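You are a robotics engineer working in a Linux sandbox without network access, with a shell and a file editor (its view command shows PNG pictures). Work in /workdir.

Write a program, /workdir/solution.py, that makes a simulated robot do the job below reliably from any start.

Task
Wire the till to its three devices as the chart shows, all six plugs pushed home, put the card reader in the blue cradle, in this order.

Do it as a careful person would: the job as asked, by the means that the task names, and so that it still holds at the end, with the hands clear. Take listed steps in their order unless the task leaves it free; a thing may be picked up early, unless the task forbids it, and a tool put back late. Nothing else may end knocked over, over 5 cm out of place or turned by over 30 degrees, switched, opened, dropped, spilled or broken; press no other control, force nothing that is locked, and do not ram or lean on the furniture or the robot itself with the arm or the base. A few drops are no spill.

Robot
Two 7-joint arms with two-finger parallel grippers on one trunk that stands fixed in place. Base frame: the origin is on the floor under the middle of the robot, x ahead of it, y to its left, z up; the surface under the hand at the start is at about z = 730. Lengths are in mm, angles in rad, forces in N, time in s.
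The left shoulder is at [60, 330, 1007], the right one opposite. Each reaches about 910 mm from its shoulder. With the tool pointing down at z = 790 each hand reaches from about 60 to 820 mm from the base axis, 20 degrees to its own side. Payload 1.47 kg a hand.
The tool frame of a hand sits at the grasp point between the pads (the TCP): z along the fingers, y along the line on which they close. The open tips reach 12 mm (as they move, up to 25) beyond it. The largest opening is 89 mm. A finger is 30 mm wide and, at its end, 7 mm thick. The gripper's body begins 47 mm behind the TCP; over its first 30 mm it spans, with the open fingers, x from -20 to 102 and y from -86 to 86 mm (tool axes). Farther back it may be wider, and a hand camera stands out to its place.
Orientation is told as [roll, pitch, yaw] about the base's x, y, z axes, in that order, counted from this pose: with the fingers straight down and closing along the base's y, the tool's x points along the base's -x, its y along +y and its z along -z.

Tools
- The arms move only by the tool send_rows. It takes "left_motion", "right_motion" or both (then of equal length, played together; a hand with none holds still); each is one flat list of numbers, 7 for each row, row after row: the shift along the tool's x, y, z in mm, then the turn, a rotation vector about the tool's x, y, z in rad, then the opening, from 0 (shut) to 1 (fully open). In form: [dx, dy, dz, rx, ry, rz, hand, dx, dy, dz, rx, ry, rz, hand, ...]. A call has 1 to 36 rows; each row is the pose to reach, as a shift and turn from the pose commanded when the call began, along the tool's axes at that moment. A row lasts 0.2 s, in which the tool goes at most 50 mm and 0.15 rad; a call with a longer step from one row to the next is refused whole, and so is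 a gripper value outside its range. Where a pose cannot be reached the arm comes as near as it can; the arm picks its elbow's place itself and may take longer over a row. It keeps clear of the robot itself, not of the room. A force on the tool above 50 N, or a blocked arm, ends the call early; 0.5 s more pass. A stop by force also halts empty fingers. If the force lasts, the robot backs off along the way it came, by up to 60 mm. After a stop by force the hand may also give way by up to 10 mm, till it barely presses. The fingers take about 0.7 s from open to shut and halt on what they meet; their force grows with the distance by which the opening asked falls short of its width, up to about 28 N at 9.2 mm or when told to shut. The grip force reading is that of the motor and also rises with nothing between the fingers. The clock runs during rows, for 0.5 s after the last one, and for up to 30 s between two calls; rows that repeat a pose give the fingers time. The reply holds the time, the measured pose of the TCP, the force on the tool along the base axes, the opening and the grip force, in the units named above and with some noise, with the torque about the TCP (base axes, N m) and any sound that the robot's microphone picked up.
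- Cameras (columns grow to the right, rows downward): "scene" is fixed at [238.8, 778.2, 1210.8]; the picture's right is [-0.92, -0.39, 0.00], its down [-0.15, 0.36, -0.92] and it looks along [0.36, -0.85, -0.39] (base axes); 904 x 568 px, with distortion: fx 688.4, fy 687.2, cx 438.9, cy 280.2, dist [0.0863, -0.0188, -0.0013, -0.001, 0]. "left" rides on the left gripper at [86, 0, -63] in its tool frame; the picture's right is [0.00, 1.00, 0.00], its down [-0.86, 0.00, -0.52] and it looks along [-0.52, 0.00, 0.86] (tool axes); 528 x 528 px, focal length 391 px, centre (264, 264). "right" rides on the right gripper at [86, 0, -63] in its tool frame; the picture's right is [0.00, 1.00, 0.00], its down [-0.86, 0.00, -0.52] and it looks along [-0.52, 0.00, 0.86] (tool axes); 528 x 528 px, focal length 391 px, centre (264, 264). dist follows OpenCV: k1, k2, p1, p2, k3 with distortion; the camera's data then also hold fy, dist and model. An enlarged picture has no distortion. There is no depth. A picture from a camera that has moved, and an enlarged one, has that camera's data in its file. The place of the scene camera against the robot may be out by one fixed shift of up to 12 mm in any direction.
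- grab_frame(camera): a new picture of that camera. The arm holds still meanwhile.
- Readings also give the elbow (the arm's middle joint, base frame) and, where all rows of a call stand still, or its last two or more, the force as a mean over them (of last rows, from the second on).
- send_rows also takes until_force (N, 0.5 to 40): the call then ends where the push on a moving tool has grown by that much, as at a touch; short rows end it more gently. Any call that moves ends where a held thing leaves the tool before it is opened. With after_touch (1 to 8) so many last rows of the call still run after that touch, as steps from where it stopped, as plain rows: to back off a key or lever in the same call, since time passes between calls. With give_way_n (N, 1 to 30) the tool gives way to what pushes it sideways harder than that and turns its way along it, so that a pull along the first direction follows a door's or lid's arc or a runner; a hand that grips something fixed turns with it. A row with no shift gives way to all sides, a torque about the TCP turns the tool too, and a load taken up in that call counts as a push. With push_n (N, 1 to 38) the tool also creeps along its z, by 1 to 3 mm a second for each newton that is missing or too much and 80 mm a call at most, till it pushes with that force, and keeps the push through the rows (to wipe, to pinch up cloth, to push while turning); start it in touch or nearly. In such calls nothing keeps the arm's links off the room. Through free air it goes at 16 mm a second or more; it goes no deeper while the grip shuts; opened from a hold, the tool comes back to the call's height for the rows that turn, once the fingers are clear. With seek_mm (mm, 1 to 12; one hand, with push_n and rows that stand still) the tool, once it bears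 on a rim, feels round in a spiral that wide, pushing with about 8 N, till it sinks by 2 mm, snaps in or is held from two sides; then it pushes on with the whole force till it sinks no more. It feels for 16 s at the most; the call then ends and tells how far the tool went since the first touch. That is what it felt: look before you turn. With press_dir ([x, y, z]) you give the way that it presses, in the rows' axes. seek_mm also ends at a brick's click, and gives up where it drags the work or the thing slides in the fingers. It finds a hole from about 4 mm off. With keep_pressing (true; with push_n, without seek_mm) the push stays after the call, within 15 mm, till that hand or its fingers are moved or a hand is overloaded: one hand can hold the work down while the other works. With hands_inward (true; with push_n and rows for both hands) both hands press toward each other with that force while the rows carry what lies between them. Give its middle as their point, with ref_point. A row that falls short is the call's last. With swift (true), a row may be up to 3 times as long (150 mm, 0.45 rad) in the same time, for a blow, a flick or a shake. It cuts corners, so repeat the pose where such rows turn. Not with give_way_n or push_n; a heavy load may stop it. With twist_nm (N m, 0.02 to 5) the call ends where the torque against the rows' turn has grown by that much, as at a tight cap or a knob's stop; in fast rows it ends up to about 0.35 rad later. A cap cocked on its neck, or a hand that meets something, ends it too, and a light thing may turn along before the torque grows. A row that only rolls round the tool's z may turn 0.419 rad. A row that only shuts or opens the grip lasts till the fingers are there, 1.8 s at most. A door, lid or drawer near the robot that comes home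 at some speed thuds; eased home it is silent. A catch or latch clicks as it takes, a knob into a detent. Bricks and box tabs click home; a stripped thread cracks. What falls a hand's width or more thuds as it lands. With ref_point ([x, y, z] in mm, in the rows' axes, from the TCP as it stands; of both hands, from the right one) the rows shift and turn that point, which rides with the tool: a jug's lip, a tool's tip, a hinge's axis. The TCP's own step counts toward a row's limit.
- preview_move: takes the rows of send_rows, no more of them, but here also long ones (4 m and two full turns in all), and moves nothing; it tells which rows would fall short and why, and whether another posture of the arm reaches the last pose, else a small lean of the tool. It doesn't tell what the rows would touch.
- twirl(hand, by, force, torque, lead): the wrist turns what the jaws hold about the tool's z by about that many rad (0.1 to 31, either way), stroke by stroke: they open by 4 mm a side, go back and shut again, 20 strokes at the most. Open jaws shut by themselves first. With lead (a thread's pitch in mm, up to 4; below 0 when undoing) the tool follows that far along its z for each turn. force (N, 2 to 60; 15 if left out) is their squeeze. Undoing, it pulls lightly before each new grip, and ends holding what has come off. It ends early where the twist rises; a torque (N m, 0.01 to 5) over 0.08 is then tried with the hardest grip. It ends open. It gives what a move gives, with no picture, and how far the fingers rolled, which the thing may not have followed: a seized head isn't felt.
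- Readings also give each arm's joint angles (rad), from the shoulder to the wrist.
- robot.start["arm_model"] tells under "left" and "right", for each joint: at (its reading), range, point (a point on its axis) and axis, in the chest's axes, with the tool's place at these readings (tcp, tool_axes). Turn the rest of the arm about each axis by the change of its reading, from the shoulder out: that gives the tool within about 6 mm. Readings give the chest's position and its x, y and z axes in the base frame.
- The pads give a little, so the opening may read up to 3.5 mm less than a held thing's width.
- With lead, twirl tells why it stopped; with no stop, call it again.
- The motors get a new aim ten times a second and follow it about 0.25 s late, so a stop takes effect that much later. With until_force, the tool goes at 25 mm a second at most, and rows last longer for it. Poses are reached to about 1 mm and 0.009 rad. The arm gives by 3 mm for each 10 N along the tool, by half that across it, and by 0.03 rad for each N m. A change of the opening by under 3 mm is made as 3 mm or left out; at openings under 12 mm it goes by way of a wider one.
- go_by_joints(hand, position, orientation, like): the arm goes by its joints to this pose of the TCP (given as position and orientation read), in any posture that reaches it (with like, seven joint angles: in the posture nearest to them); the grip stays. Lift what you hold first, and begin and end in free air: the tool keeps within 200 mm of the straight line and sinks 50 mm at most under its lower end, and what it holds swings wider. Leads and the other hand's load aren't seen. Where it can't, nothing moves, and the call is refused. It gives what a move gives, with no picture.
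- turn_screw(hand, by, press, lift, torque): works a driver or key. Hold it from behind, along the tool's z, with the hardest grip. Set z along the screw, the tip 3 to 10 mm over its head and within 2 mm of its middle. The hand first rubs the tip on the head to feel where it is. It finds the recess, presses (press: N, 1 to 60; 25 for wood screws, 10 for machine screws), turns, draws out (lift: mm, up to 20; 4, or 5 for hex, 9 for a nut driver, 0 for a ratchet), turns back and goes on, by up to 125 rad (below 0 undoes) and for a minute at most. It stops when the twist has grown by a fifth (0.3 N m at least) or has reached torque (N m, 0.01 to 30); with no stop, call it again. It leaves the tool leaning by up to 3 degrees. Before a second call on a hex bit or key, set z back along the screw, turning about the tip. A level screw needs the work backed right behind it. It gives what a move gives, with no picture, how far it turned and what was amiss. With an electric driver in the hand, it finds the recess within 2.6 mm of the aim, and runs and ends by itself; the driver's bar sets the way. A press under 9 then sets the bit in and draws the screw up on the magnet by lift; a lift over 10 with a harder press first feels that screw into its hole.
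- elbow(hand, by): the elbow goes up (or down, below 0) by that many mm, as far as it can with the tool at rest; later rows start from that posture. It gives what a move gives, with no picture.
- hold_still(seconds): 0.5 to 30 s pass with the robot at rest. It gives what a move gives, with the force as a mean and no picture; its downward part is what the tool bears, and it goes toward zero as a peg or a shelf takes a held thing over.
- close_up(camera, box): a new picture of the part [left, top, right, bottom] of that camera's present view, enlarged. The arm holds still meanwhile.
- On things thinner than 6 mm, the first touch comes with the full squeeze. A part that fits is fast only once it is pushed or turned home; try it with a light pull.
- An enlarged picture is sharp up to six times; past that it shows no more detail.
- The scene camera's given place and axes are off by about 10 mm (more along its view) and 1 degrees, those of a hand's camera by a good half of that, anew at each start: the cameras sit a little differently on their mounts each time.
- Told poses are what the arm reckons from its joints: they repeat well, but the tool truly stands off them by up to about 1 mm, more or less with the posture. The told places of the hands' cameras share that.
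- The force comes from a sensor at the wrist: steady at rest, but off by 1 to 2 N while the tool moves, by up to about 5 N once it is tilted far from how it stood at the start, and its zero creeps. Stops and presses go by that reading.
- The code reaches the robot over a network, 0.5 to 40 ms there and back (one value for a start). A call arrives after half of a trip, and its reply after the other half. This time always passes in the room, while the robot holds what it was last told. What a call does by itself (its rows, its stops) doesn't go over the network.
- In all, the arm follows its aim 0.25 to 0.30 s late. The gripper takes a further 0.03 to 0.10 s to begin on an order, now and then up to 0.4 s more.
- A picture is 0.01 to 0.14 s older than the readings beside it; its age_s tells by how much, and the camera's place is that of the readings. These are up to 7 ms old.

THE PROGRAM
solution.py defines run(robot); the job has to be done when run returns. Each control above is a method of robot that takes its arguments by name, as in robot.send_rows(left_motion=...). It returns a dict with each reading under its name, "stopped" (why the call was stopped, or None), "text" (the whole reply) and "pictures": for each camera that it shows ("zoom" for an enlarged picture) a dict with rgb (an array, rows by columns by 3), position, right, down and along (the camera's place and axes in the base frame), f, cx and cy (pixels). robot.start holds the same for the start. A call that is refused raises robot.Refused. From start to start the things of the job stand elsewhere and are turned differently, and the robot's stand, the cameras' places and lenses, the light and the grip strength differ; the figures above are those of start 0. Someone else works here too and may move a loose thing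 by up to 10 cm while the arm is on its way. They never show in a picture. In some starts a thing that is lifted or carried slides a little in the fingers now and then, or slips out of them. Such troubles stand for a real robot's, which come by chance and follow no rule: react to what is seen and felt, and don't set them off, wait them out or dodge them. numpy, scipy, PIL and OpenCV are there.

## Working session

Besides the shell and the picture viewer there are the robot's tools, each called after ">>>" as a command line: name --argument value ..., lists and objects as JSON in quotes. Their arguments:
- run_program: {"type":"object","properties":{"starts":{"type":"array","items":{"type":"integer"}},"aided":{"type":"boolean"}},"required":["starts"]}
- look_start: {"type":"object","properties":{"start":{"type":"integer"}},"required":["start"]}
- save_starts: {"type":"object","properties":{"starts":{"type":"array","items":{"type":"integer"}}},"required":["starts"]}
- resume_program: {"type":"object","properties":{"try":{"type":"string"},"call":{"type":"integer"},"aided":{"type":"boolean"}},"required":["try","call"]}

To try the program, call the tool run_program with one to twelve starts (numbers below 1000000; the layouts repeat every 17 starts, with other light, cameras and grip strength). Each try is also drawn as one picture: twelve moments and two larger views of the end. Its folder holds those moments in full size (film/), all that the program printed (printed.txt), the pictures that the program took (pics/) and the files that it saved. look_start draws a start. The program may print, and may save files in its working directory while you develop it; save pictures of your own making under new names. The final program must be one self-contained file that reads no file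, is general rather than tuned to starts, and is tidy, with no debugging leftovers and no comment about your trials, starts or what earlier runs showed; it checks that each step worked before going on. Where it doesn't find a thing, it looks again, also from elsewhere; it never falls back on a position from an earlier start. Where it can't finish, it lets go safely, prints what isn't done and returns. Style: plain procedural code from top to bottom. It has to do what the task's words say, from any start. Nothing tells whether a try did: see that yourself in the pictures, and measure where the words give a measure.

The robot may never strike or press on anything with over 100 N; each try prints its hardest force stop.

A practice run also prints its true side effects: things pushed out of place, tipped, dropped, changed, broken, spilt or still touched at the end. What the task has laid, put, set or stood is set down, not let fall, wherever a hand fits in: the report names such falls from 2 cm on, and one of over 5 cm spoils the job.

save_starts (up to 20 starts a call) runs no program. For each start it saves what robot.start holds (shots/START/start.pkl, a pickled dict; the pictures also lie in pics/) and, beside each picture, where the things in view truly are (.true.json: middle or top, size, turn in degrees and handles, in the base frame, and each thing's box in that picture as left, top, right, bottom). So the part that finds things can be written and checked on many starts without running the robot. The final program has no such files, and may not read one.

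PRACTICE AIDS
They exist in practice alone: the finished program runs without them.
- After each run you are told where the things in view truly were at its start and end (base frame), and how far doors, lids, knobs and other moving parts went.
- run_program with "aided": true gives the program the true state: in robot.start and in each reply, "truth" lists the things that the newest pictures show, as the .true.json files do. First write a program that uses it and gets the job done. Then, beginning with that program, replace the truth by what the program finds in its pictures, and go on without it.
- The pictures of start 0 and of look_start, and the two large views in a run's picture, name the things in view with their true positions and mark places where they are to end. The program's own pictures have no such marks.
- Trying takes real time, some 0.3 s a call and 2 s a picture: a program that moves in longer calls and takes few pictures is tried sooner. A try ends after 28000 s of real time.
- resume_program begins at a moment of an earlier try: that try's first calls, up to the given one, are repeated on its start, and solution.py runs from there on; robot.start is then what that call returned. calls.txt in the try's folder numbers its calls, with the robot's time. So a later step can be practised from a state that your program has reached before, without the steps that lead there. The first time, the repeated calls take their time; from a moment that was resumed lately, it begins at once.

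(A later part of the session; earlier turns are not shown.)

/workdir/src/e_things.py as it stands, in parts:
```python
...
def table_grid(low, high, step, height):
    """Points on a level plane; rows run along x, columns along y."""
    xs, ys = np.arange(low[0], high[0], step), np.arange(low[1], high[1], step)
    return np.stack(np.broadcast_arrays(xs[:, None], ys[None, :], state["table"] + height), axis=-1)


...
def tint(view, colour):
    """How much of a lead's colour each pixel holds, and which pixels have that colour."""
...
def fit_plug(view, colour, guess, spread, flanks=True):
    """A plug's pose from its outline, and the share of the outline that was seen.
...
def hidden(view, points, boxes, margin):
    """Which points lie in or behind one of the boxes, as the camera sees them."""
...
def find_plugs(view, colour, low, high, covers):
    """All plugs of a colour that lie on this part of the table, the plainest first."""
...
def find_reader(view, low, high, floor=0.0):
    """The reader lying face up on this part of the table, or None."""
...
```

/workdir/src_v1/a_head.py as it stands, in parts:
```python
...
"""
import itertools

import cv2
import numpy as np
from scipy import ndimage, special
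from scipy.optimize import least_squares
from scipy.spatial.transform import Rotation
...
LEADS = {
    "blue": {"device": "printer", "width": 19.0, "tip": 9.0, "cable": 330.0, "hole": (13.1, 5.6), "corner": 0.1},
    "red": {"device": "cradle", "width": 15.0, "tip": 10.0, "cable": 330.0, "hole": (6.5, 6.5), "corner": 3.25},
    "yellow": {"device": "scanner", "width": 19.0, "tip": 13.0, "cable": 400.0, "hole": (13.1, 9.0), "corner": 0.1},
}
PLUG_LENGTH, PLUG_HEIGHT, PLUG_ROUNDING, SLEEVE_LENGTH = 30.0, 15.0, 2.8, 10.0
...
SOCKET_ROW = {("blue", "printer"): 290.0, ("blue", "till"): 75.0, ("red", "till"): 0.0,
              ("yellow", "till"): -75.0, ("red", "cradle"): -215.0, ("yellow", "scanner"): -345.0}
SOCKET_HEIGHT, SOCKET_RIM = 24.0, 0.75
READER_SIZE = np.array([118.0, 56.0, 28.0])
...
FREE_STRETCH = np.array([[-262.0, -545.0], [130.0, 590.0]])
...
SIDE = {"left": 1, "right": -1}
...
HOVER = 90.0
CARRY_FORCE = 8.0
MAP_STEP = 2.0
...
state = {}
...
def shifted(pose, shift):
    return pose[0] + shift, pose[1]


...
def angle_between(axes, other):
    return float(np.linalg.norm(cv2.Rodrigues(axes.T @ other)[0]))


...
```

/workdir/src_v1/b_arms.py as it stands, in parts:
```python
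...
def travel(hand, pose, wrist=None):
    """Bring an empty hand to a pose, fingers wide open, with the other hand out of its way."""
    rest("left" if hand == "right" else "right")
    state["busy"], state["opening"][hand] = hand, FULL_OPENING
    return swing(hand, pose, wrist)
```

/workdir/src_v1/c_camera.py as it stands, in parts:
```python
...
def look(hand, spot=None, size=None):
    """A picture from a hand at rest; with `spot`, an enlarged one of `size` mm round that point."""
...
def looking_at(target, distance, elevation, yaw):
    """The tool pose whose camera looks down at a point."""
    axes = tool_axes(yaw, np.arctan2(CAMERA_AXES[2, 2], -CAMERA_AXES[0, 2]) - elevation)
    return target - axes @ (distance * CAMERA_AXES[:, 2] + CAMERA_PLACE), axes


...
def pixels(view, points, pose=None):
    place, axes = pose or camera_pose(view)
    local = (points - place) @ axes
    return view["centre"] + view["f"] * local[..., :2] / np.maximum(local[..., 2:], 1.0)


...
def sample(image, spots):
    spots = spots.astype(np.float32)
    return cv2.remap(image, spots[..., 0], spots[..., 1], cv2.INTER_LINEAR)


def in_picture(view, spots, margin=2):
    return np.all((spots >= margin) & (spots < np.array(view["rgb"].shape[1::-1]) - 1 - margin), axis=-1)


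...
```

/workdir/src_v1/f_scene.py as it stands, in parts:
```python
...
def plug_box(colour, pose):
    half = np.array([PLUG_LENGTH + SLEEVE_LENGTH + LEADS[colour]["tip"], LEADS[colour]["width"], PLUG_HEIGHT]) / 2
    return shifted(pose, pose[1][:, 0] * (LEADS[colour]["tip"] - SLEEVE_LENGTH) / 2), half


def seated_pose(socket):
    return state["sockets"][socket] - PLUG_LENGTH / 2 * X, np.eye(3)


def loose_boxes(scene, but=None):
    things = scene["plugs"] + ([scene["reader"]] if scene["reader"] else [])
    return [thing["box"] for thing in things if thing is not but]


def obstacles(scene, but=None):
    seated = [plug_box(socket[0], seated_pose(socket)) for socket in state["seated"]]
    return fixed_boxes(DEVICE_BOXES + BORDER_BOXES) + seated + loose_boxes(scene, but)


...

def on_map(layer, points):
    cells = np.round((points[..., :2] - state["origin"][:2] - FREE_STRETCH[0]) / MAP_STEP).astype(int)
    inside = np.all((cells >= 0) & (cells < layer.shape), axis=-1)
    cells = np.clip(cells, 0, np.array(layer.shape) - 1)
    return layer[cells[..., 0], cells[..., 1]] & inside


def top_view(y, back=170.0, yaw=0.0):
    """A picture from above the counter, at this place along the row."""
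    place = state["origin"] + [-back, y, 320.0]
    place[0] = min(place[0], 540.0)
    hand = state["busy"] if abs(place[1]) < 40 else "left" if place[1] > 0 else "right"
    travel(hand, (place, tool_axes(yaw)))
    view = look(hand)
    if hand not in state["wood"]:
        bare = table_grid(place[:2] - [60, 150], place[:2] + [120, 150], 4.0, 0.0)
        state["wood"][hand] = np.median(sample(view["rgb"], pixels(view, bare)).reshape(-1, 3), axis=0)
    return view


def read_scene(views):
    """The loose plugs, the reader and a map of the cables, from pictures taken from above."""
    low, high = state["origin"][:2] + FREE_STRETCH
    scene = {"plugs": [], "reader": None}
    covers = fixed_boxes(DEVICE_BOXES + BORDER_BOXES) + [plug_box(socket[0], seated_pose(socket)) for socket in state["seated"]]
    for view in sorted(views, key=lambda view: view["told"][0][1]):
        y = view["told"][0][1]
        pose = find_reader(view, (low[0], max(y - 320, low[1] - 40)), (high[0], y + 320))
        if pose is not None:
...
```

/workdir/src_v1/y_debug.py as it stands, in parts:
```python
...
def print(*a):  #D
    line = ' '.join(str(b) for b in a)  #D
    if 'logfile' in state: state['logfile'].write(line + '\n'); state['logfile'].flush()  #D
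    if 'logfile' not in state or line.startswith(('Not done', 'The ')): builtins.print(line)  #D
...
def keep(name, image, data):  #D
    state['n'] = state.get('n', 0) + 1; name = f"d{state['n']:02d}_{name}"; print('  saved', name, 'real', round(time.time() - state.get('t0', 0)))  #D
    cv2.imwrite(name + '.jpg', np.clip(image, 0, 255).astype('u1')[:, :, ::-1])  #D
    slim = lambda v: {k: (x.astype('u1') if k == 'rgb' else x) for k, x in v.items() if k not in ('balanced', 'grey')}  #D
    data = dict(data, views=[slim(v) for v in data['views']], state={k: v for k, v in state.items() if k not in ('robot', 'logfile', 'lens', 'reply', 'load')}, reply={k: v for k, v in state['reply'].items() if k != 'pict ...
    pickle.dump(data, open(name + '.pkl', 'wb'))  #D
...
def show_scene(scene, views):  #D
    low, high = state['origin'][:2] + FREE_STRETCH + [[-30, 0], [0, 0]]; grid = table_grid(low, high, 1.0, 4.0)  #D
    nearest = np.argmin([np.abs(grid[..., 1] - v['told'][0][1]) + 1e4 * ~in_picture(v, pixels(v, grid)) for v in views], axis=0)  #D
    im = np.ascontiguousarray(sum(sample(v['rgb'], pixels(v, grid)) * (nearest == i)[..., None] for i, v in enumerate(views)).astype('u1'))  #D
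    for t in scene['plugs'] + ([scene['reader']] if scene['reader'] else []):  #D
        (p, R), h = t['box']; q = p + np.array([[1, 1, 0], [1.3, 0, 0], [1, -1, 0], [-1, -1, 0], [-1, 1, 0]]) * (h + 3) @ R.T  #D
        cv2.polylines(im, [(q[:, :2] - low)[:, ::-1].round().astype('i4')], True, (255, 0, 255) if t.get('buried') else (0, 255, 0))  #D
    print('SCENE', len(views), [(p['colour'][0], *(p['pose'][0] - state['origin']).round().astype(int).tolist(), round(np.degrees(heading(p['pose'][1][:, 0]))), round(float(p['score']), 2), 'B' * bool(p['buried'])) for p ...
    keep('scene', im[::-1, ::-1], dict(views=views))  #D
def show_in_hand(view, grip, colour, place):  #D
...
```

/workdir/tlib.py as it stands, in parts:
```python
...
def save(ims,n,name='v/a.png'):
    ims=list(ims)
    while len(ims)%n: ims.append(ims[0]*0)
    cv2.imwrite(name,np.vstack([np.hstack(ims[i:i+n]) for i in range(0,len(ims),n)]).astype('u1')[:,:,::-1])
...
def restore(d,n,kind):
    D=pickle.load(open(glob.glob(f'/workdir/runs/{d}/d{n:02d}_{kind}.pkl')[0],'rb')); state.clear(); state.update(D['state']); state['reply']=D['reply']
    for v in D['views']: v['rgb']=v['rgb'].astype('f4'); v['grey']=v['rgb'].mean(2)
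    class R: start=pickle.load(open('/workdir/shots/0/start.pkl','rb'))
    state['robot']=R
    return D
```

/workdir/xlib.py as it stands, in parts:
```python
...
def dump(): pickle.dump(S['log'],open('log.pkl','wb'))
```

View /workdir/m.jpg

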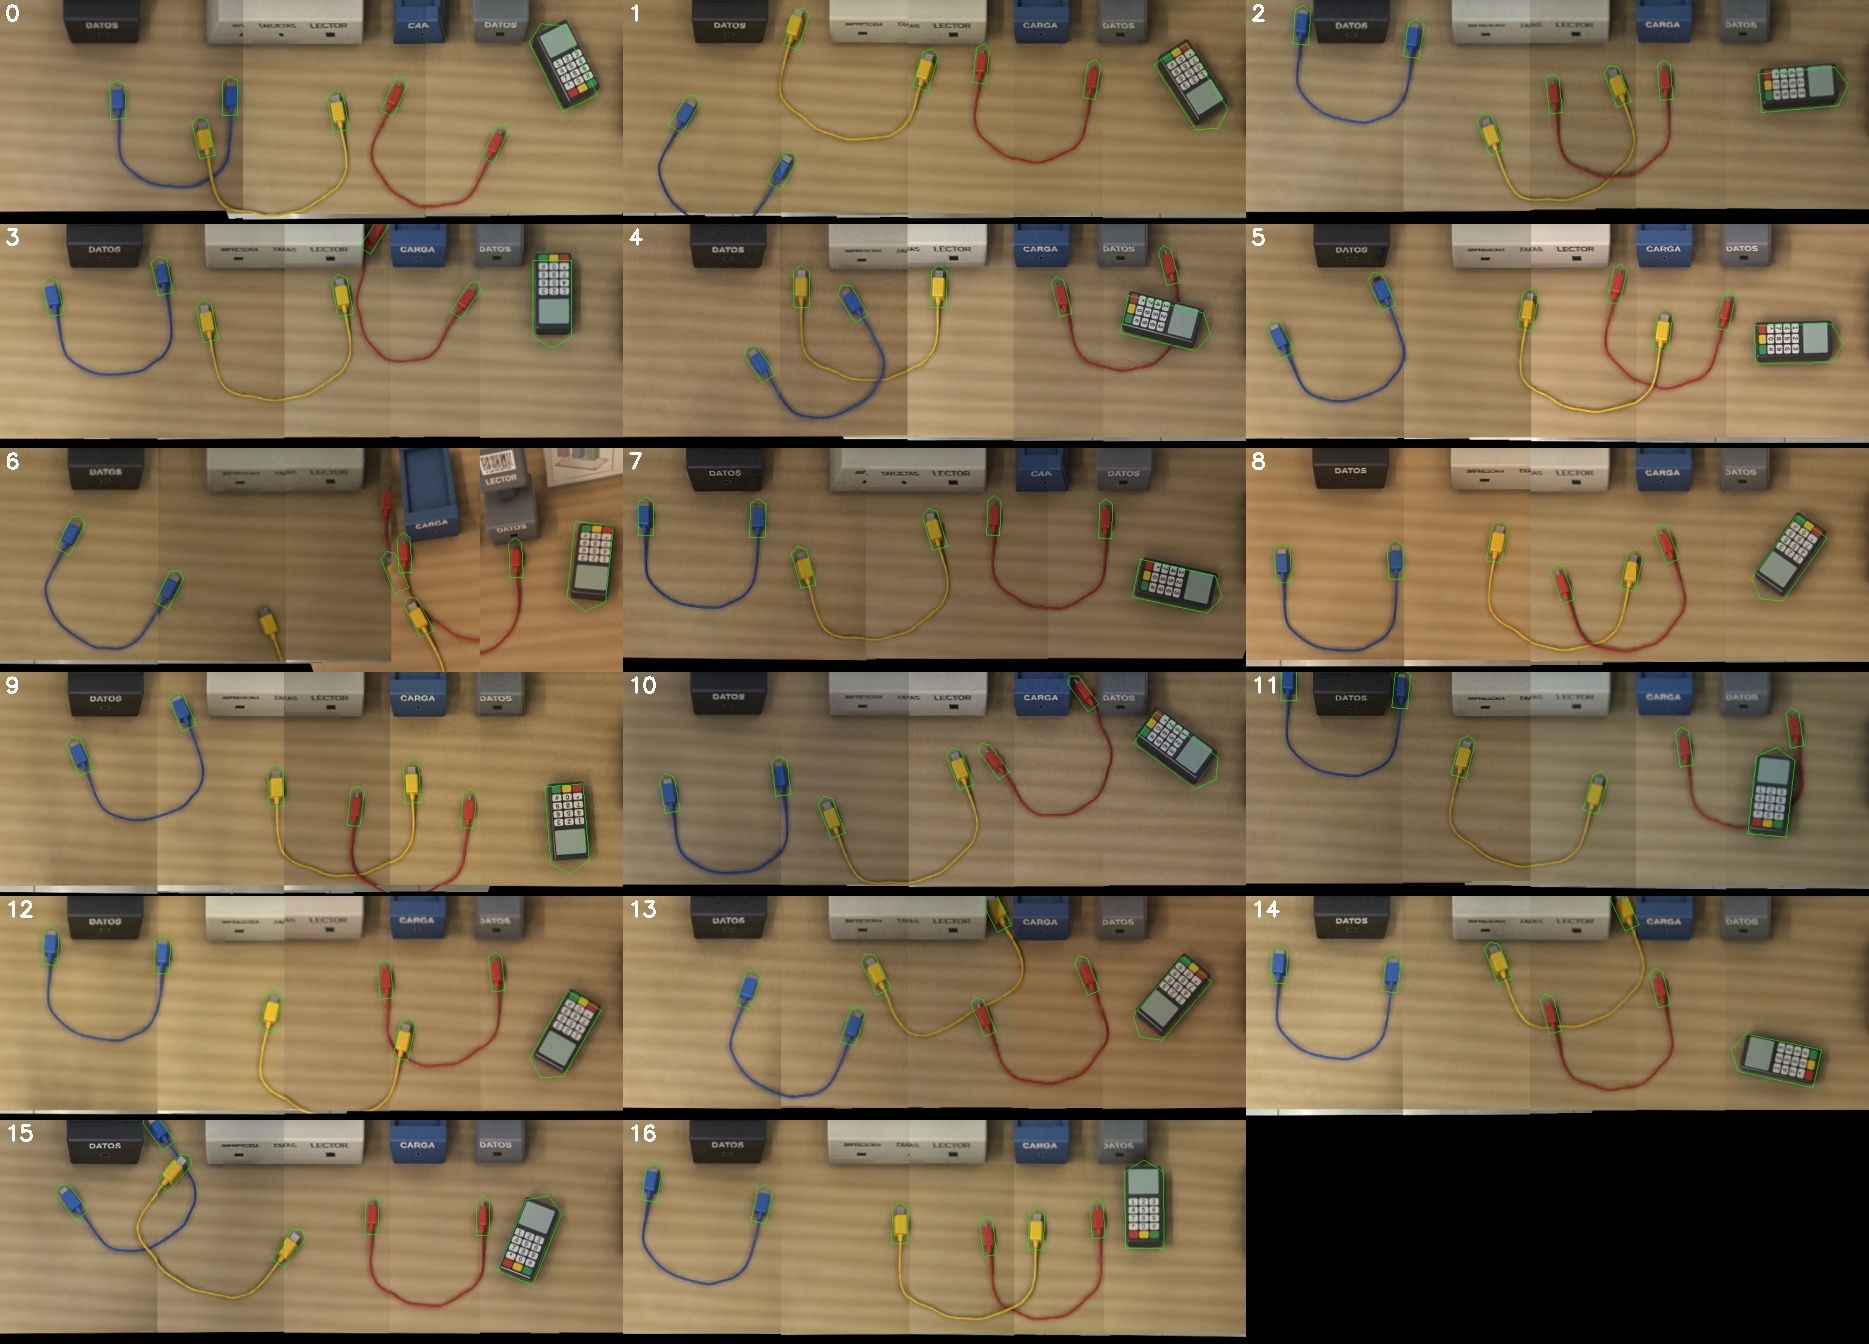

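```bash
cd /workdir && cp -r src src_v2 && python --version && python -c "import scipy;print(scipy.__version__)" && grep -v '^   [0-9]' runs/007_start7/log.txt | grep -v '^reader\|  plan\|cam in\|saved\|reaim' | head -70 | cut -c1-220; grep -n "heard" runs/007_start0/log.txt | head -30 | cut -c1-400
```

```text
Python 3.13.15
1.16.1
fix left [ 0.97 -1.13  5.22 -7.92 -3.12  5.84]
fix right [ 5.34  2.87 -1.27 -5.52 -6.09 -0.05]
till [709.     0.   753.75] 2.49
socket blue [708.4   75.59 753.97] [-0.6   0.59  0.22] 6 0.53
socket red [7.0788e+02 1.9000e-01 7.5414e+02] [-1.12  0.19  0.39] 6 0.53
socket yellow [707.49 -75.1  754.33] [-1.51 -0.1   0.58] 5 0.21
SCENE 3 [('b', -47, 242, 7, -1, 1.94, ''), ('b', -44, 423, 7, 0, 1.69, ''), ('r', -44, -139, 7, -2, 1.95, ''), ('r', -48, -319, 7, -1, 1.94, ''), ('y', -66, -44, 7, 16, 1.94, ''), ('y', -127, 168, 7, 16, 1.94, '')]
DO insert_plug blue ('blue', 'printer') left [-7.    1.2   0.17  0.  ] [664. 423. 737.]  call 50
  truth blue plug [ 3.3  0.8 -0.4] -0.0 [661.0, 421.0, 737.0] 90 1.0
  touch 1.6
  in hand [ 2.85  0.17 -4.71] [0.002 0.034 0.01 ] 0.85
socket blue [706.1  290.83 755.75] [-1.83  0.6   1.61] 1 0.45
  truth blue plug [-0.3  1.   2.9] 0.4 [651.0, 289.0, 754.0] 90 0
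  before push [-3.54 -0.09  0.56]
  after push True [-1.47 -0.18  1.74]
  seated? ('blue', 'printer') [ 4.93 -0.26  1.95] [-0.    -0.106  0.005] 0.75
RESULT False
SCENE 3 [('b', -48, 236, 7, 36, 1.93, ''), ('b', -9, 292, 8, -179, 1.64, ''), ('r', -44, -139, 7, -2, 2.0, ''), ('r', -49, -319, 7, -1, 1.94, ''), ('y', -66, -44, 7, 16, 1.94, ''), ('y', -127, 167, 7, 16, 1.95, '')]
DO insert_plug blue ('blue', 'till') left [-7.    1.2   0.17  0.  ] [660. 236. 737.]  call 91
  truth blue plug [ 2.3  2.3 -0.2] 0.8 [656.0, 235.0, 737.0] 90 0.95
  touch 1.6
  in hand [ 2.46  0.54 -3.64] [-0.004  0.031  0.006] 0.9
socket blue [705.52  76.02 755.84] [-2.4   0.79  1.69] 1 0.21
  truth blue plug [-0.2  0.7  2.5] 1.2 [652.0, 75.0, 754.0] 90 0
  before push [-2.34 -0.03 -0.05]
  after push True [-0.52  0.04  0.91]
  seated? ('blue', 'till') [ 1.31 -0.34 -0.48] [0.018 0.042 0.002] 1.0
RESULT True
SCENE 3 [('b', -17, 290, 7, -156, 1.34, ''), ('r', -44, -139, 7, -2, 2.0, ''), ('r', -49, -319, 7, -1, 1.94, ''), ('y', -66, -44, 7, 16, 1.93, ''), ('y', -127, 168, 7, 16, 1.79, 'B')]
DO insert_plug red ('red', 'cradle') right [-7.    1.2   0.17  0.  ] [ 659. -319.  737.]  call 134
  truth red plug [ 3.6 -0.4 -2.1] 0.4 [656.0, -318.0, 737.0] 90 0.95
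  touch 0.3
  in hand [-0.03  0.19 -0.45] [ 0.001 -0.035  0.   ] 1.0
socket red [ 708.67 -215.1   752.54] [ 0.75 -0.33 -1.6 ] 1 0.36
  truth red plug [ 3.9 -0.5 -1.9] -0.1 [650.0, -214.0, 755.0] 90 0
  before push [-3.06  0.41 -0.02]
  after push True [-1.01 -0.3   0.95]
  seated? ('red', 'cradle') [-1.93  0.2  -0.1 ] [-0.01   0.008  0.003] 1.0
RESULT True
SCENE 3 [('b', -11, 292, 8, -179, 1.65, ''), ('r', -45, -133, 7, -32, 1.94, ''), ('y', -67, -44, 7, 16, 1.94, ''), ('y', -127, 168, 7, 16, 1.83, 'B')]
DO shift_plug yellow ('yellow', 'scanner') left [-7.    1.2   0.17  0.  ] [641. -43. 737.] [ 583. -160.  738.] call 175
  truth yellow plug [ 3.5  1.3 -1.5] 0.8 [641.0, -43.0, 737.0] 90 1.0
  touch 2.0
RESULT True
SCENE 9 [('b', -19, 295, 7, -155, 1.35, ''), ('r', -44, -134, 7, -32, 1.99, ''), ('y', -126, -161, 7, -8, 1.95, ''), ('y', -125, 165, 7, 42, 1.66, '')]
DO insert_plug red ('red', 'till') right [-7.    1.2   0.17  0.  ] [ 664. -133.  737.]  call 235
  truth red plug [ 3.2 -1.2 -1.8] 0.2 [660.0, -133.0, 737.0] 90 1.0
  touch 0.6
  in hand [ 0.65  0.39 -2.41] [ 0.005 -0.002 -0.007] 0.8
socket red [7.0650e+02 5.0000e-01 7.5408e+02] [-1.43  0.27 -0.07] 1 0.17
  truth red plug [ 2.3  0.6 -0.2] -0.6 [651.0, 0.0, 755.0] 90 0
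  before push [-2.91  0.15  1.2 ]
  after push True [-0.11  0.05  0.75]
  seated? ('red', 'till') [ 0.6  -0.33 -1.02] [-0.021  0.011  0.01 ] 1.0
RESULT True
SCENE 3 [('b', -9, 292, 8, -179, 1.65, ''), ('y', -125, -158, 7, -21, 1.95, ''), ('y', -125, 165, 7, 41, 1.67, '')]
DO insert_plug yellow ('yellow', 'till') left [-7.    1.2   0.17  0.  ] [583. 166. 737.]  call 278
  truth yellow plug [ 3.   2.8 -2. ] -0.3 [582.0, 166.0, 737.0] 90 0.9
  touch 2.9
RESULT False
SCENE 3 [('b', -13, 292, 8, -179, 1.6, ''), ('y', -125, -158, 7, -21, 1.95, ''), ('y', -119, 166, 7, 38, 1.78, '')]
DO insert_plug yellow ('yellow', 'till') right [-7.    1.2   0.17  0.  ] [589. 167. 737.]  call 310
  truth yellow plug [ 3.5  2.2 -2.8] 0.0 [587.0, 167.0, 737.0] 90 1.0
  touch 3.4
  in hand [-2.94  0.33  0.3 ] [-0.001  0.044 -0.008] 0.9
socket yellow [706.86 -74.72 753.69] [-1.06  0.05 -0.45] 1 0.18
  truth yellow plug [ 7.2 -0.2 -3.1] -1.3 [648.0, -74.0, 756.0] 90 0
  before push [-2.94  0.1   0.6 ]
  after push False [ 1.04  0.41 -1.56]
  after push 2 False [ 3.34  0.26 -2.95]
123:   164 l send [632.8, 339.0, 776.0] [0.028, -0.097, -0.002] F[-1.0, 0.3, 1.1] w18.7 j3,7 0.333,-2.908 {'push_n': 24.0, 'seek_mm': 3.0} stopped in row 5 (left hand): it sank and bears again, or is held from two sides; the commanded pose is now th ['the left tool went since the first touch: [8.8, -0.4, 1.3]', 'heard: snap']
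229:   309 r send [631.8, 125.5, 776.6] [-0.011, -0.092, 0.003] F[-2.1, -0.1, 0.4] w19.2 j3,7 0.136,-2.381 {'push_n': 24.0, 'seek_mm': 3.0} stopped in row 5 (right hand): it sank and bears again, or is held from two sides; the commanded pose is now t ['the right tool went since the first touch: [8.3, 0.3, 1.0]', 'heard: snap']
279:   371 r send [631.5, 50.5, 776.3] [-0.016, -0.103, 0.002] F[-1.4, 0.5, -0.1] w14.8 j3,7 0.136,-2.416 {'push_n': 24.0, 'seek_mm': 3.0} stopped in row 5 (right hand): it sank and bears again, or is held from two sides; the commanded pose is now t ['the right tool went since the first touch: [8.0, 0.1, 0.7]', 'heard: snap']
346:   476 r send [632.7, -164.9, 776.4] [-0.009, -0.078, 0.003] F[-0.5, 0.1, -0.3] w14.8 j3,7 0.248,-2.674 {'push_n': 24.0, 'seek_mm': 3.0} stopped in row 5 (right hand): it sank and bears again, or is held from two sides; the commanded pose is now t ['the right tool went since the first touch: [7.6, -0.2, 0.7]', 'heard: snap']
388:   528 l send [431.4, -111.2, 957.8] [-0.006, -0.176, 0.054] F[0.4, 0.3, 1.3] w88.9 j3,7 0.166,-2.051   ['heard: pop']
446:   632 l send [636.8, -26.3, 777.3] [0.03, -0.051, 0.009] F[-19.9, 5.1, -0.2] w19.2 j3,7 0.201,-2.435 {'push_n': 34.0}  ['heard: snap']
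493:   701 r send [639.6, -294.7, 777.9] [0.0, 0.043, 0.002] F[-3.7, -0.3, -1.1] w18.7 j3,7 0.243,-2.962 {'push_n': 34.0} stopped in row 5 (right hand): the force on the tool passed its limit at 50 N (the readings are from after the ['heard: snap']
```

```bash
cd /workdir && python - <<'E'
import re
def sub(f,a,b,n=1):
    s=open(f).read(); assert s.count(a)>=1,(f,a); open(f,'w').write(s.replace(a,b) if n==0 else s.replace(a,b,n))
sub('src/a_head.py','import itertools\n','import functools\nimport itertools\n')
sub('src/a_head.py','from scipy import ndimage, special\n','from scipy import ndimage, sparse, special\n')
sub('src/a_head.py','CARRY_FORCE = 8.0','CARRY_FORCE = 5.5')
sub('src/a_head.py','SOCKET_HEIGHT, SOCKET_RIM','SOCKETS = [socket for colour in LEADS for socket in SOCKET_ROW if socket[0] == colour]\nSOCKET_HEIGHT, SOCKET_RIM')
s=open('src/f_scene.py').read()
i=s.index('def on_map'); j=s.index('def top_view')
s=s[:i]+'''def map_cells(points):
    return np.round((points[..., :2] - state["origin"][:2] - FREE_STRETCH[0]) / MAP_STEP).astype(int)


def on_map(layer, points):
    cells = map_cells(points)
    inside = np.all((cells >= 0) & (cells < layer.shape), axis=-1)
    cells = np.clip(cells, 0, np.array(layer.shape) - 1)
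    return layer[cells[..., 0], cells[..., 1]] * inside


def rear(pose):
    return pose[0] - (PLUG_LENGTH / 2 + SLEEVE_LENGTH) * pose[1][:, 0]


def free_sockets(colour):
    return [socket for socket in SOCKETS if socket[0] == colour and socket not in state["seated"]]


'''+s[j:]
i=s.index('def read_scene')
s=s[:i]+'''def plug_in_socket(view, socket):
    """The pose of the plug that sticks in a socket, or None."""
    home = seated_pose(socket)
    pose, seen = fit_plug(view, socket[0], shifted(home, -X), np.array([3.0, 1.0, 0.7, 0.03, 0.03, 0.03]))
    offset = pose[0] - home[0]
    print('  seated?', socket, offset.round(2), cv2.Rodrigues(pose[1])[0].ravel().round(3), seen) if seen else 0  #D
    return pose if seen > 0.45 and np.all(np.abs(offset) < [9, 4, 4]) and angle_between(pose[1], home[1]) < 0.25 else None


def note_socket(hand, socket):
    """Look closely at a socket, and note whether it holds a plug and whether that is home."""
    home = seated_pose(socket)[0]
    pose = plug_in_socket(look(hand, home, 80.0), socket)
    state["ajar"].pop(socket, None)
    if pose is None:
        state["seated"].discard(socket)
        state["snapped"].discard(socket)
    else:
        state["seated"].add(socket)
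        if pose[0][0] < home[0] - 4 or socket not in state["snapped"]:
            state["ajar"][socket] = pose
    return socket in state["seated"] and socket not in state["ajar"]


def inspect(sockets):
    for socket in sorted(sockets, key=lambda socket: SIDE[state["busy"]] * -SOCKET_ROW[socket]):
        home = seated_pose(socket)[0]
        hand = "left" if home[1] > 0 else "right"
        travel(hand, looking_at(home, 270, 0.9, 0.0))
        note_socket(hand, socket)


def trace_cable(ease, start, end):
    """The way between two points that keeps best to the easy cells of the map, in steps of 4 mm."""
    toll, columns = 1 / ease.ravel(), ease.shape[1]
    steps = {1: 1.0, columns - 1: np.sqrt(2), columns: 1.0, columns + 1: np.sqrt(2)}
    graph = sparse.diags([(toll[:-step] + toll[step:]) * length for step, length in steps.items()], list(steps))
    first, last = (np.ravel_multi_index(map_cells(point), ease.shape, mode="clip") for point in (start, end))
    before = sparse.csgraph.dijkstra(graph, directed=False, indices=last, return_predecessors=True)[1]
    way = [first]
    while way[-1] != last:
        way.append(before[way[-1]])
    points = ndimage.gaussian_filter1d(np.c_[np.unravel_index(way, ease.shape)] * MAP_STEP, 1.5, axis=0, mode="nearest")
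    run = np.r_[0, np.cumsum(np.linalg.norm(np.diff(points, axis=0), axis=1))]
    points = np.stack([np.interp(np.arange(0, run[-1] + 1, 1.0), run, axis) for axis in points.T], axis=1)
    return state["origin"] + np.c_[points + FREE_STRETCH[0], np.full(len(points), 2.0)]


def read_things(views, covers):
    """The reader and the loose plugs; of a lead's two plugs, the left one is meant for the left socket."""
    low, high = state["origin"][:2] + FREE_STRETCH
    scene = {"plugs": [], "reader": None}
    for view in sorted(views, key=lambda view: view["told"][0][1]):
        y = view["told"][0][1]
        pose = find_reader(view, (low[0], max(y - 320, low[1] - 40)), (high[0], y + 320))
        if pose is not None:
            scene["reader"] = {"pose": pose, "box": (pose, READER_SIZE / 2)}
            break
    covers = covers + loose_boxes(scene)
    for colour in LEADS:
        found = [dict(plug, view=view) for view in views for plug in find_plugs(view, colour, low, high, covers)]
        kept = []
        for plug in sorted(found, key=lambda plug: abs(plug["pose"][0][1] - plug["view"]["told"][0][1]) / 1000 - plug["score"]):
            if len(kept) < len(free_sockets(colour)) and all(np.linalg.norm(plug["pose"][0] - other["pose"][0]) > 14 for other in kept):
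                kept.append(dict(plug, box=plug_box(colour, plug["pose"])))
        kept.sort(key=lambda plug: -plug["pose"][0][1])
        scene["plugs"] += [dict(plug, socket=socket) for plug, socket in zip(kept, free_sockets(colour))]
    return scene


def read_scene(views):
    """The loose things, a map of the cables, each cable's course and which lies under which."""
    covers = obstacles({"plugs": [], "reader": None})
    scene = read_things(views, covers)
    grid = table_grid(*(state["origin"][:2] + FREE_STRETCH), MAP_STEP, 2.0)
    nearest = np.argmin([np.abs(grid[..., 1] - view["told"][0][1]) + 1e4 * ~in_picture(view, pixels(view, grid)) for view in views], axis=0)

    def mapped(layer):
        return sum(layer(view) * (nearest == number) for number, view in enumerate(views))

    covered = mapped(lambda view: hidden(view, grid, covers + ([scene["reader"]["box"]] if scene["reader"] else []), 2.0)) > 0
    shown = {colour: mapped(lambda view: sample(tint(view, colour)[1].astype(np.float32), pixels(view, grid))) * ~covered for colour in LEADS}
    scene["cables"] = (sum(shown.values()) > 0.3) & (mapped(lambda view: hidden(view, grid, loose_boxes(scene), 2.0)) == 0)
    scene["ends"] = {socket: seated_pose(socket) for socket in state["seated"]} | {plug["socket"]: plug["pose"] for plug in scene["plugs"]}
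    scene["courses"], scene["covering"] = {}, {}
    for left, right in zip(SOCKETS[::2], SOCKETS[1::2]):
        if left in scene["ends"] and right in scene["ends"]:
            colour = left[0]
            ease = 0.03 + ndimage.gaussian_filter(shown[colour], 0.7) + 0.1 * (covered | (sum(shown.values()) > 0.3))
            ease[0] += 0.2
            course = scene["courses"][colour] = trace_cable(ease, rear(scene["ends"][left]), rear(scene["ends"][right]))
            for other in LEADS:
                scene["covering"][colour, other] = np.sum(on_map(shown[other] - shown[colour], course).clip(0))
    return scene


def survey():
    """Look the counter over from above, and from more places while something is missing."""
    places = [-330.0, -125.0, 260.0]
    views = [top_view(y) for y in (places if state["busy"] == "right" else places[::-1])]
    inspect([socket for socket in SOCKETS if (socket in state["seated"]) == (plug_in_socket(
        min(views, key=lambda view: abs(view["told"][0][1] - state["sockets"][socket][1])), socket) is None)])
    scene = read_scene(views)
    for extra in ([(-440.0, 150.0), (-280.0, 130.0), (-145.0, 130.0)], [(30.0, 200.0), (175.0, 130.0), (420.0, 170.0)]):
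        if len(scene["ends"]) < len(SOCKETS) or scene["reader"] is None:
            views += [top_view(*place) for place in extra]
            scene = read_scene(views)
    show_scene(scene, views)  #D
    return scene
'''
open('src/f_scene.py','w').write(s)
s=open('src/y_debug.py').read()
s=s.replace("    print('SCENE', len(views),","    for c in scene['courses'].values(): im[tuple(np.clip((c[::5, :2] - low).round().astype(int), 0, np.array(im.shape[:2]) - 1).T)] = 255  #D\n    state['im'] = im[::-1, ::-1] if 'logfile' not in state else None  #D\n    print('  covering', {a[0] + '<' + b[0]: round(float(v), 1) for (a, b), v in scene['covering'].items() if v > 0.05})  #D\n    print('SCENE', len(views),")
s=s.replace(", 'B' * bool(p['buried'])","").replace("(255, 0, 255) if t.get('buried') else ","").replace("    keep('scene', im","    if 'logfile' in state: keep('scene', im")
open('src/y_debug.py','w').write(s)
E
cat >> tlib.py <<'E'
def first(s):
    d=sorted(glob.glob(f'/workdir/runs/00[789]_start{s}'))[0].split('/')[-1]
    D=restore(d,1,'scene'); state.update(ajar={},snapped=set(),shifts=[])
    if s==6: state['camera_fix']['right']=np.array([5.5,4.2,14,-1.3,-5.2,-9])
    return D
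E
cat > t2.py <<'E'
from tlib import *
ims=[];S={}
for s in range(17):
    D=first(s); t=time.time(); print('==',s)
    sc=read_scene(D['views']); show_scene(sc,D['views']); print(round(time.time()-t,1),{c:len(v) for c,v in sc['courses'].items()})
    for so in SOCKETS:
        v=min(D['views'], key=lambda view: abs(view["told"][0][1] - state["sockets"][so][1]))
        if plug_in_socket(v,so) is not None: print('FALSE',so)
    for p in sc['plugs']: p.pop('view')
    S[s]=(sc,{k:v for k,v in state.items() if k!='robot'})
    im=np.ascontiguousarray(state['im'][60:,130:]); im=cv2.resize(im,None,fx=0.62,fy=0.62,interpolation=cv2.INTER_AREA); cv2.putText(im,str(s),(5,20),0,0.7,(255,255,255),2); ims.append(im)
pickle.dump(S,open('scenes.pkl','wb')); save(ims,3,'m.jpg')
E
python t2.py 2>&1 | grep -v '^reader' | cut -c1-250
```

```text
== 0
  covering {'b<y': 3.2}
SCENE 3 [('b', -94, 270, 7, 2, 1.89), ('b', -88, 89, 7, 0, 1.94), ('r', -88, -176, 7, -25, 1.9), ('r', -163, -339, 7, -25, 1.89), ('y', -157, 131, 7, 12, 1.95), ('y', -114, -86, 7, 11, 1.95)]
2.1 {'blue': 346, 'red': 346, 'yellow': 374}
== 1
  covering {}
SCENE 5 [('b', -116, 359, 7, -29, 1.62), ('b', -206, 202, 7, -30, 1.94), ('r', -37, -118, 7, -8, 1.93), ('r', -62, -296, 7, -9, 1.94), ('y', 19, 180, 7, -19, 1.95), ('y', -47, -28, 7, -16, 1.9)]
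2.7 {'blue': 315, 'red': 347, 'yellow': 378}
== 2
  covering {'y<r': 5.0}
SCENE 5 [('b', 27, 370, 7, -4, 1.66), ('b', 4, 189, 7, -9, 1.88), ('r', -85, -38, 7, 6, 1.9), ('r', -63, -217, 7, 4, 1.91), ('y', -150, 65, 7, 20, 1.95), ('y', -73, -140, 7, 21, 1.95)]
2.6 {'blue': 348, 'red': 346, 'yellow': 377}
== 3
  covering {}
SCENE 5 [('b', -50, 374, 7, 12, 1.94), ('b', -16, 198, 7, 12, 1.93), ('r', 50, -145, 7, -31, 1.91), ('r', -54, -291, 7, -34, 1.95), ('y', -92, 125, 7, 11, 1.95), ('y', -51, -93, 7, 10, 1.95)]
2.6 {'blue': 349, 'red': 346, 'yellow': 381}
== 4
  covering {'y<b': 3.8}
SCENE 5 [('b', -156, 240, 7, 33, 1.99), ('b', -59, 89, 7, 31, 1.98), ('r', -50, -248, 7, 15, 1.95), ('r', -1, -421, 7, 15, 1.97), ('y', -37, 171, 7, 1, 1.95), ('y', -37, -50, 7, 0, 1.95)]
2.6 {'blue': 349, 'red': 342, 'yellow': 382}
== 5
  covering {'r<y': 4.0}
SCENE 5 [('b', -117, 405, 7, 25, 1.92), ('b', -41, 240, 7, 24, 1.91), ('r', -31, -139, 7, -12, 1.99), ('r', -74, -314, 7, -12, 1.93), ('y', -73, 5, 7, -10, 1.95), ('y', -106, -212, 7, -8, 1.94)]
2.5 {'blue': 346, 'red': 346, 'yellow': 381}
== 6
  covering {}
SCENE 5 [('b', -72, 346, 7, -26, 1.71), ('b', -158, 187, 7, -29, 1.94), ('r', -21, -163, 7, -2, 1.94), ('r', -33, -342, 7, -2, 1.93), ('y', -216, 27, 7, 20, 1.95), ('y', -136, -177, 8, 21, 1.95)]
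2.5 {'blue': 345, 'red': 345, 'yellow': 327}
== 7
  covering {}
SCENE 3 [('b', -44, 422, 7, -1, 1.64), ('b', -47, 242, 7, -1, 1.94), ('r', -44, -139, 7, -2, 1.95), ('r', -48, -319, 7, -1, 1.94), ('y', -127, 168, 7, 16, 1.94), ('y', -66, -44, 7, 17, 1.94)]
1.7 {'blue': 349, 'red': 348, 'yellow': 380}
== 8
  covering {'y<r': 5.2}
SCENE 5 [('b', -119, 401, 7, 4, 1.77), ('b', -114, 218, 7, 1, 1.93), ('r', -152, -51, 7, 19, 2.0), ('r', -87, -219, 7, 20, 1.95), ('y', -86, 55, 7, -11, 1.95), ('y', -132, -162, 7, -12, 1.95)]
2.9 {'blue': 347, 'red': 345, 'yellow': 384}
== 9
  covering {'y<r': 3.7}
SCENE 5 [('b', -67, 331, 7, 22, 1.91), ('b', 5, 166, 7, 22, 1.9), ('r', -151, -114, 7, -7, 1.9), ('r', -155, -296, 7, -5, 1.97), ('y', -120, 15, 7, 2, 1.95), ('y', -113, -205, 7, 3, 2.0)]
3.0 {'blue': 346, 'red': 327, 'yellow': 380}
== 10
  covering {}
SCENE 5 [('b', -129, 384, 7, 10, 1.95), ('b', -102, 204, 7, 7, 1.9), ('r', -75, -139, 7, 36, 1.94), ('r', 34, -283, 7, 36, 1.94), ('y', -168, 122, 7, 21, 1.95), ('y', -90, -84, 7, 21, 1.95)]
2.7 {'blue': 346, 'red': 347, 'yellow': 376}
== 11
  covering {}
SCENE 5 [('b', 51, 391, 7, 0, 1.68), ('b', 39, 209, 7, -5, 1.94), ('r', -55, -247, 7, 9, 1.95), ('r', -24, -425, 7, 8, 1.95), ('y', -72, 110, 7, -15, 1.93), ('y', -130, -103, 7, -15, 1.92)]
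2.7 {'blue': 348, 'red': 347, 'yellow': 381}
== 12
  covering {'r<y': 10.0}
SCENE 5 [('b', -13, 378, 7, -1, 1.85), ('b', -27, 196, 7, -7, 1.84), ('r', -68, -163, 7, 3, 1.91), ('r', -56, -341, 7, 6, 1.96), ('y', -121, 23, 7, -13, 1.95), ('y', -166, -191, 7, -11, 1.95)]
2.6 {'blue': 348, 'red': 345, 'yellow': 370}
== 13
  covering {'y<r': 13.1}
SCENE 5 [('b', -82, 258, 7, -19, 1.87), ('b', -143, 88, 7, -19, 1.98), ('r', -127, -122, 7, 22, 1.95), ('r', -61, -289, 7, 21, 1.95), ('y', -60, 51, 7, 27, 1.94), ('y', 43, -144, 7, 23, 1.91)]
2.8 {'blue': 345, 'red': 346, 'yellow': 382}
== 14
  covering {'y<r': 8.5}
SCENE 5 [('b', -43, 405, 7, -3, 1.61), ('b', -58, 224, 7, -6, 1.87), ('r', -124, -33, 7, 15, 1.91), ('r', -82, -208, 7, 14, 1.93), ('y', -41, 52, 7, 22, 1.95), ('y', 43, -152, 7, 21, 1.93)]
2.8 {'blue': 348, 'red': 345, 'yellow': 382}
== 15
  covering {'b<y': 13.7}
SCENE 5 [('b', -63, 344, 7, 37, 1.93), ('b', 50, 203, 7, 36, 1.92), ('r', -87, -140, 7, -2, 1.9), ('r', -89, -319, 7, 1, 1.95), ('y', -17, 180, 7, -39, 1.94), ('y', -139, -5, 7, -36, 1.94)]
2.8 {'blue': 351, 'red': 347, 'yellow': 381}
== 16
  covering {'r<y': 4.2}
SCENE 5 [('b', -34, 413, 7, -10, 1.63), ('b', -68, 236, 7, -11, 1.93), ('r', -121, -129, 7, 7, 1.93), ('r', -93, -305, 7, 6, 1.96), ('y', -102, 13, 7, 0, 1.95), ('y', -112, -207, 7, -1, 1.95)]
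2.6 {'blue': 348, 'red': 347, 'yellow': 381}
```

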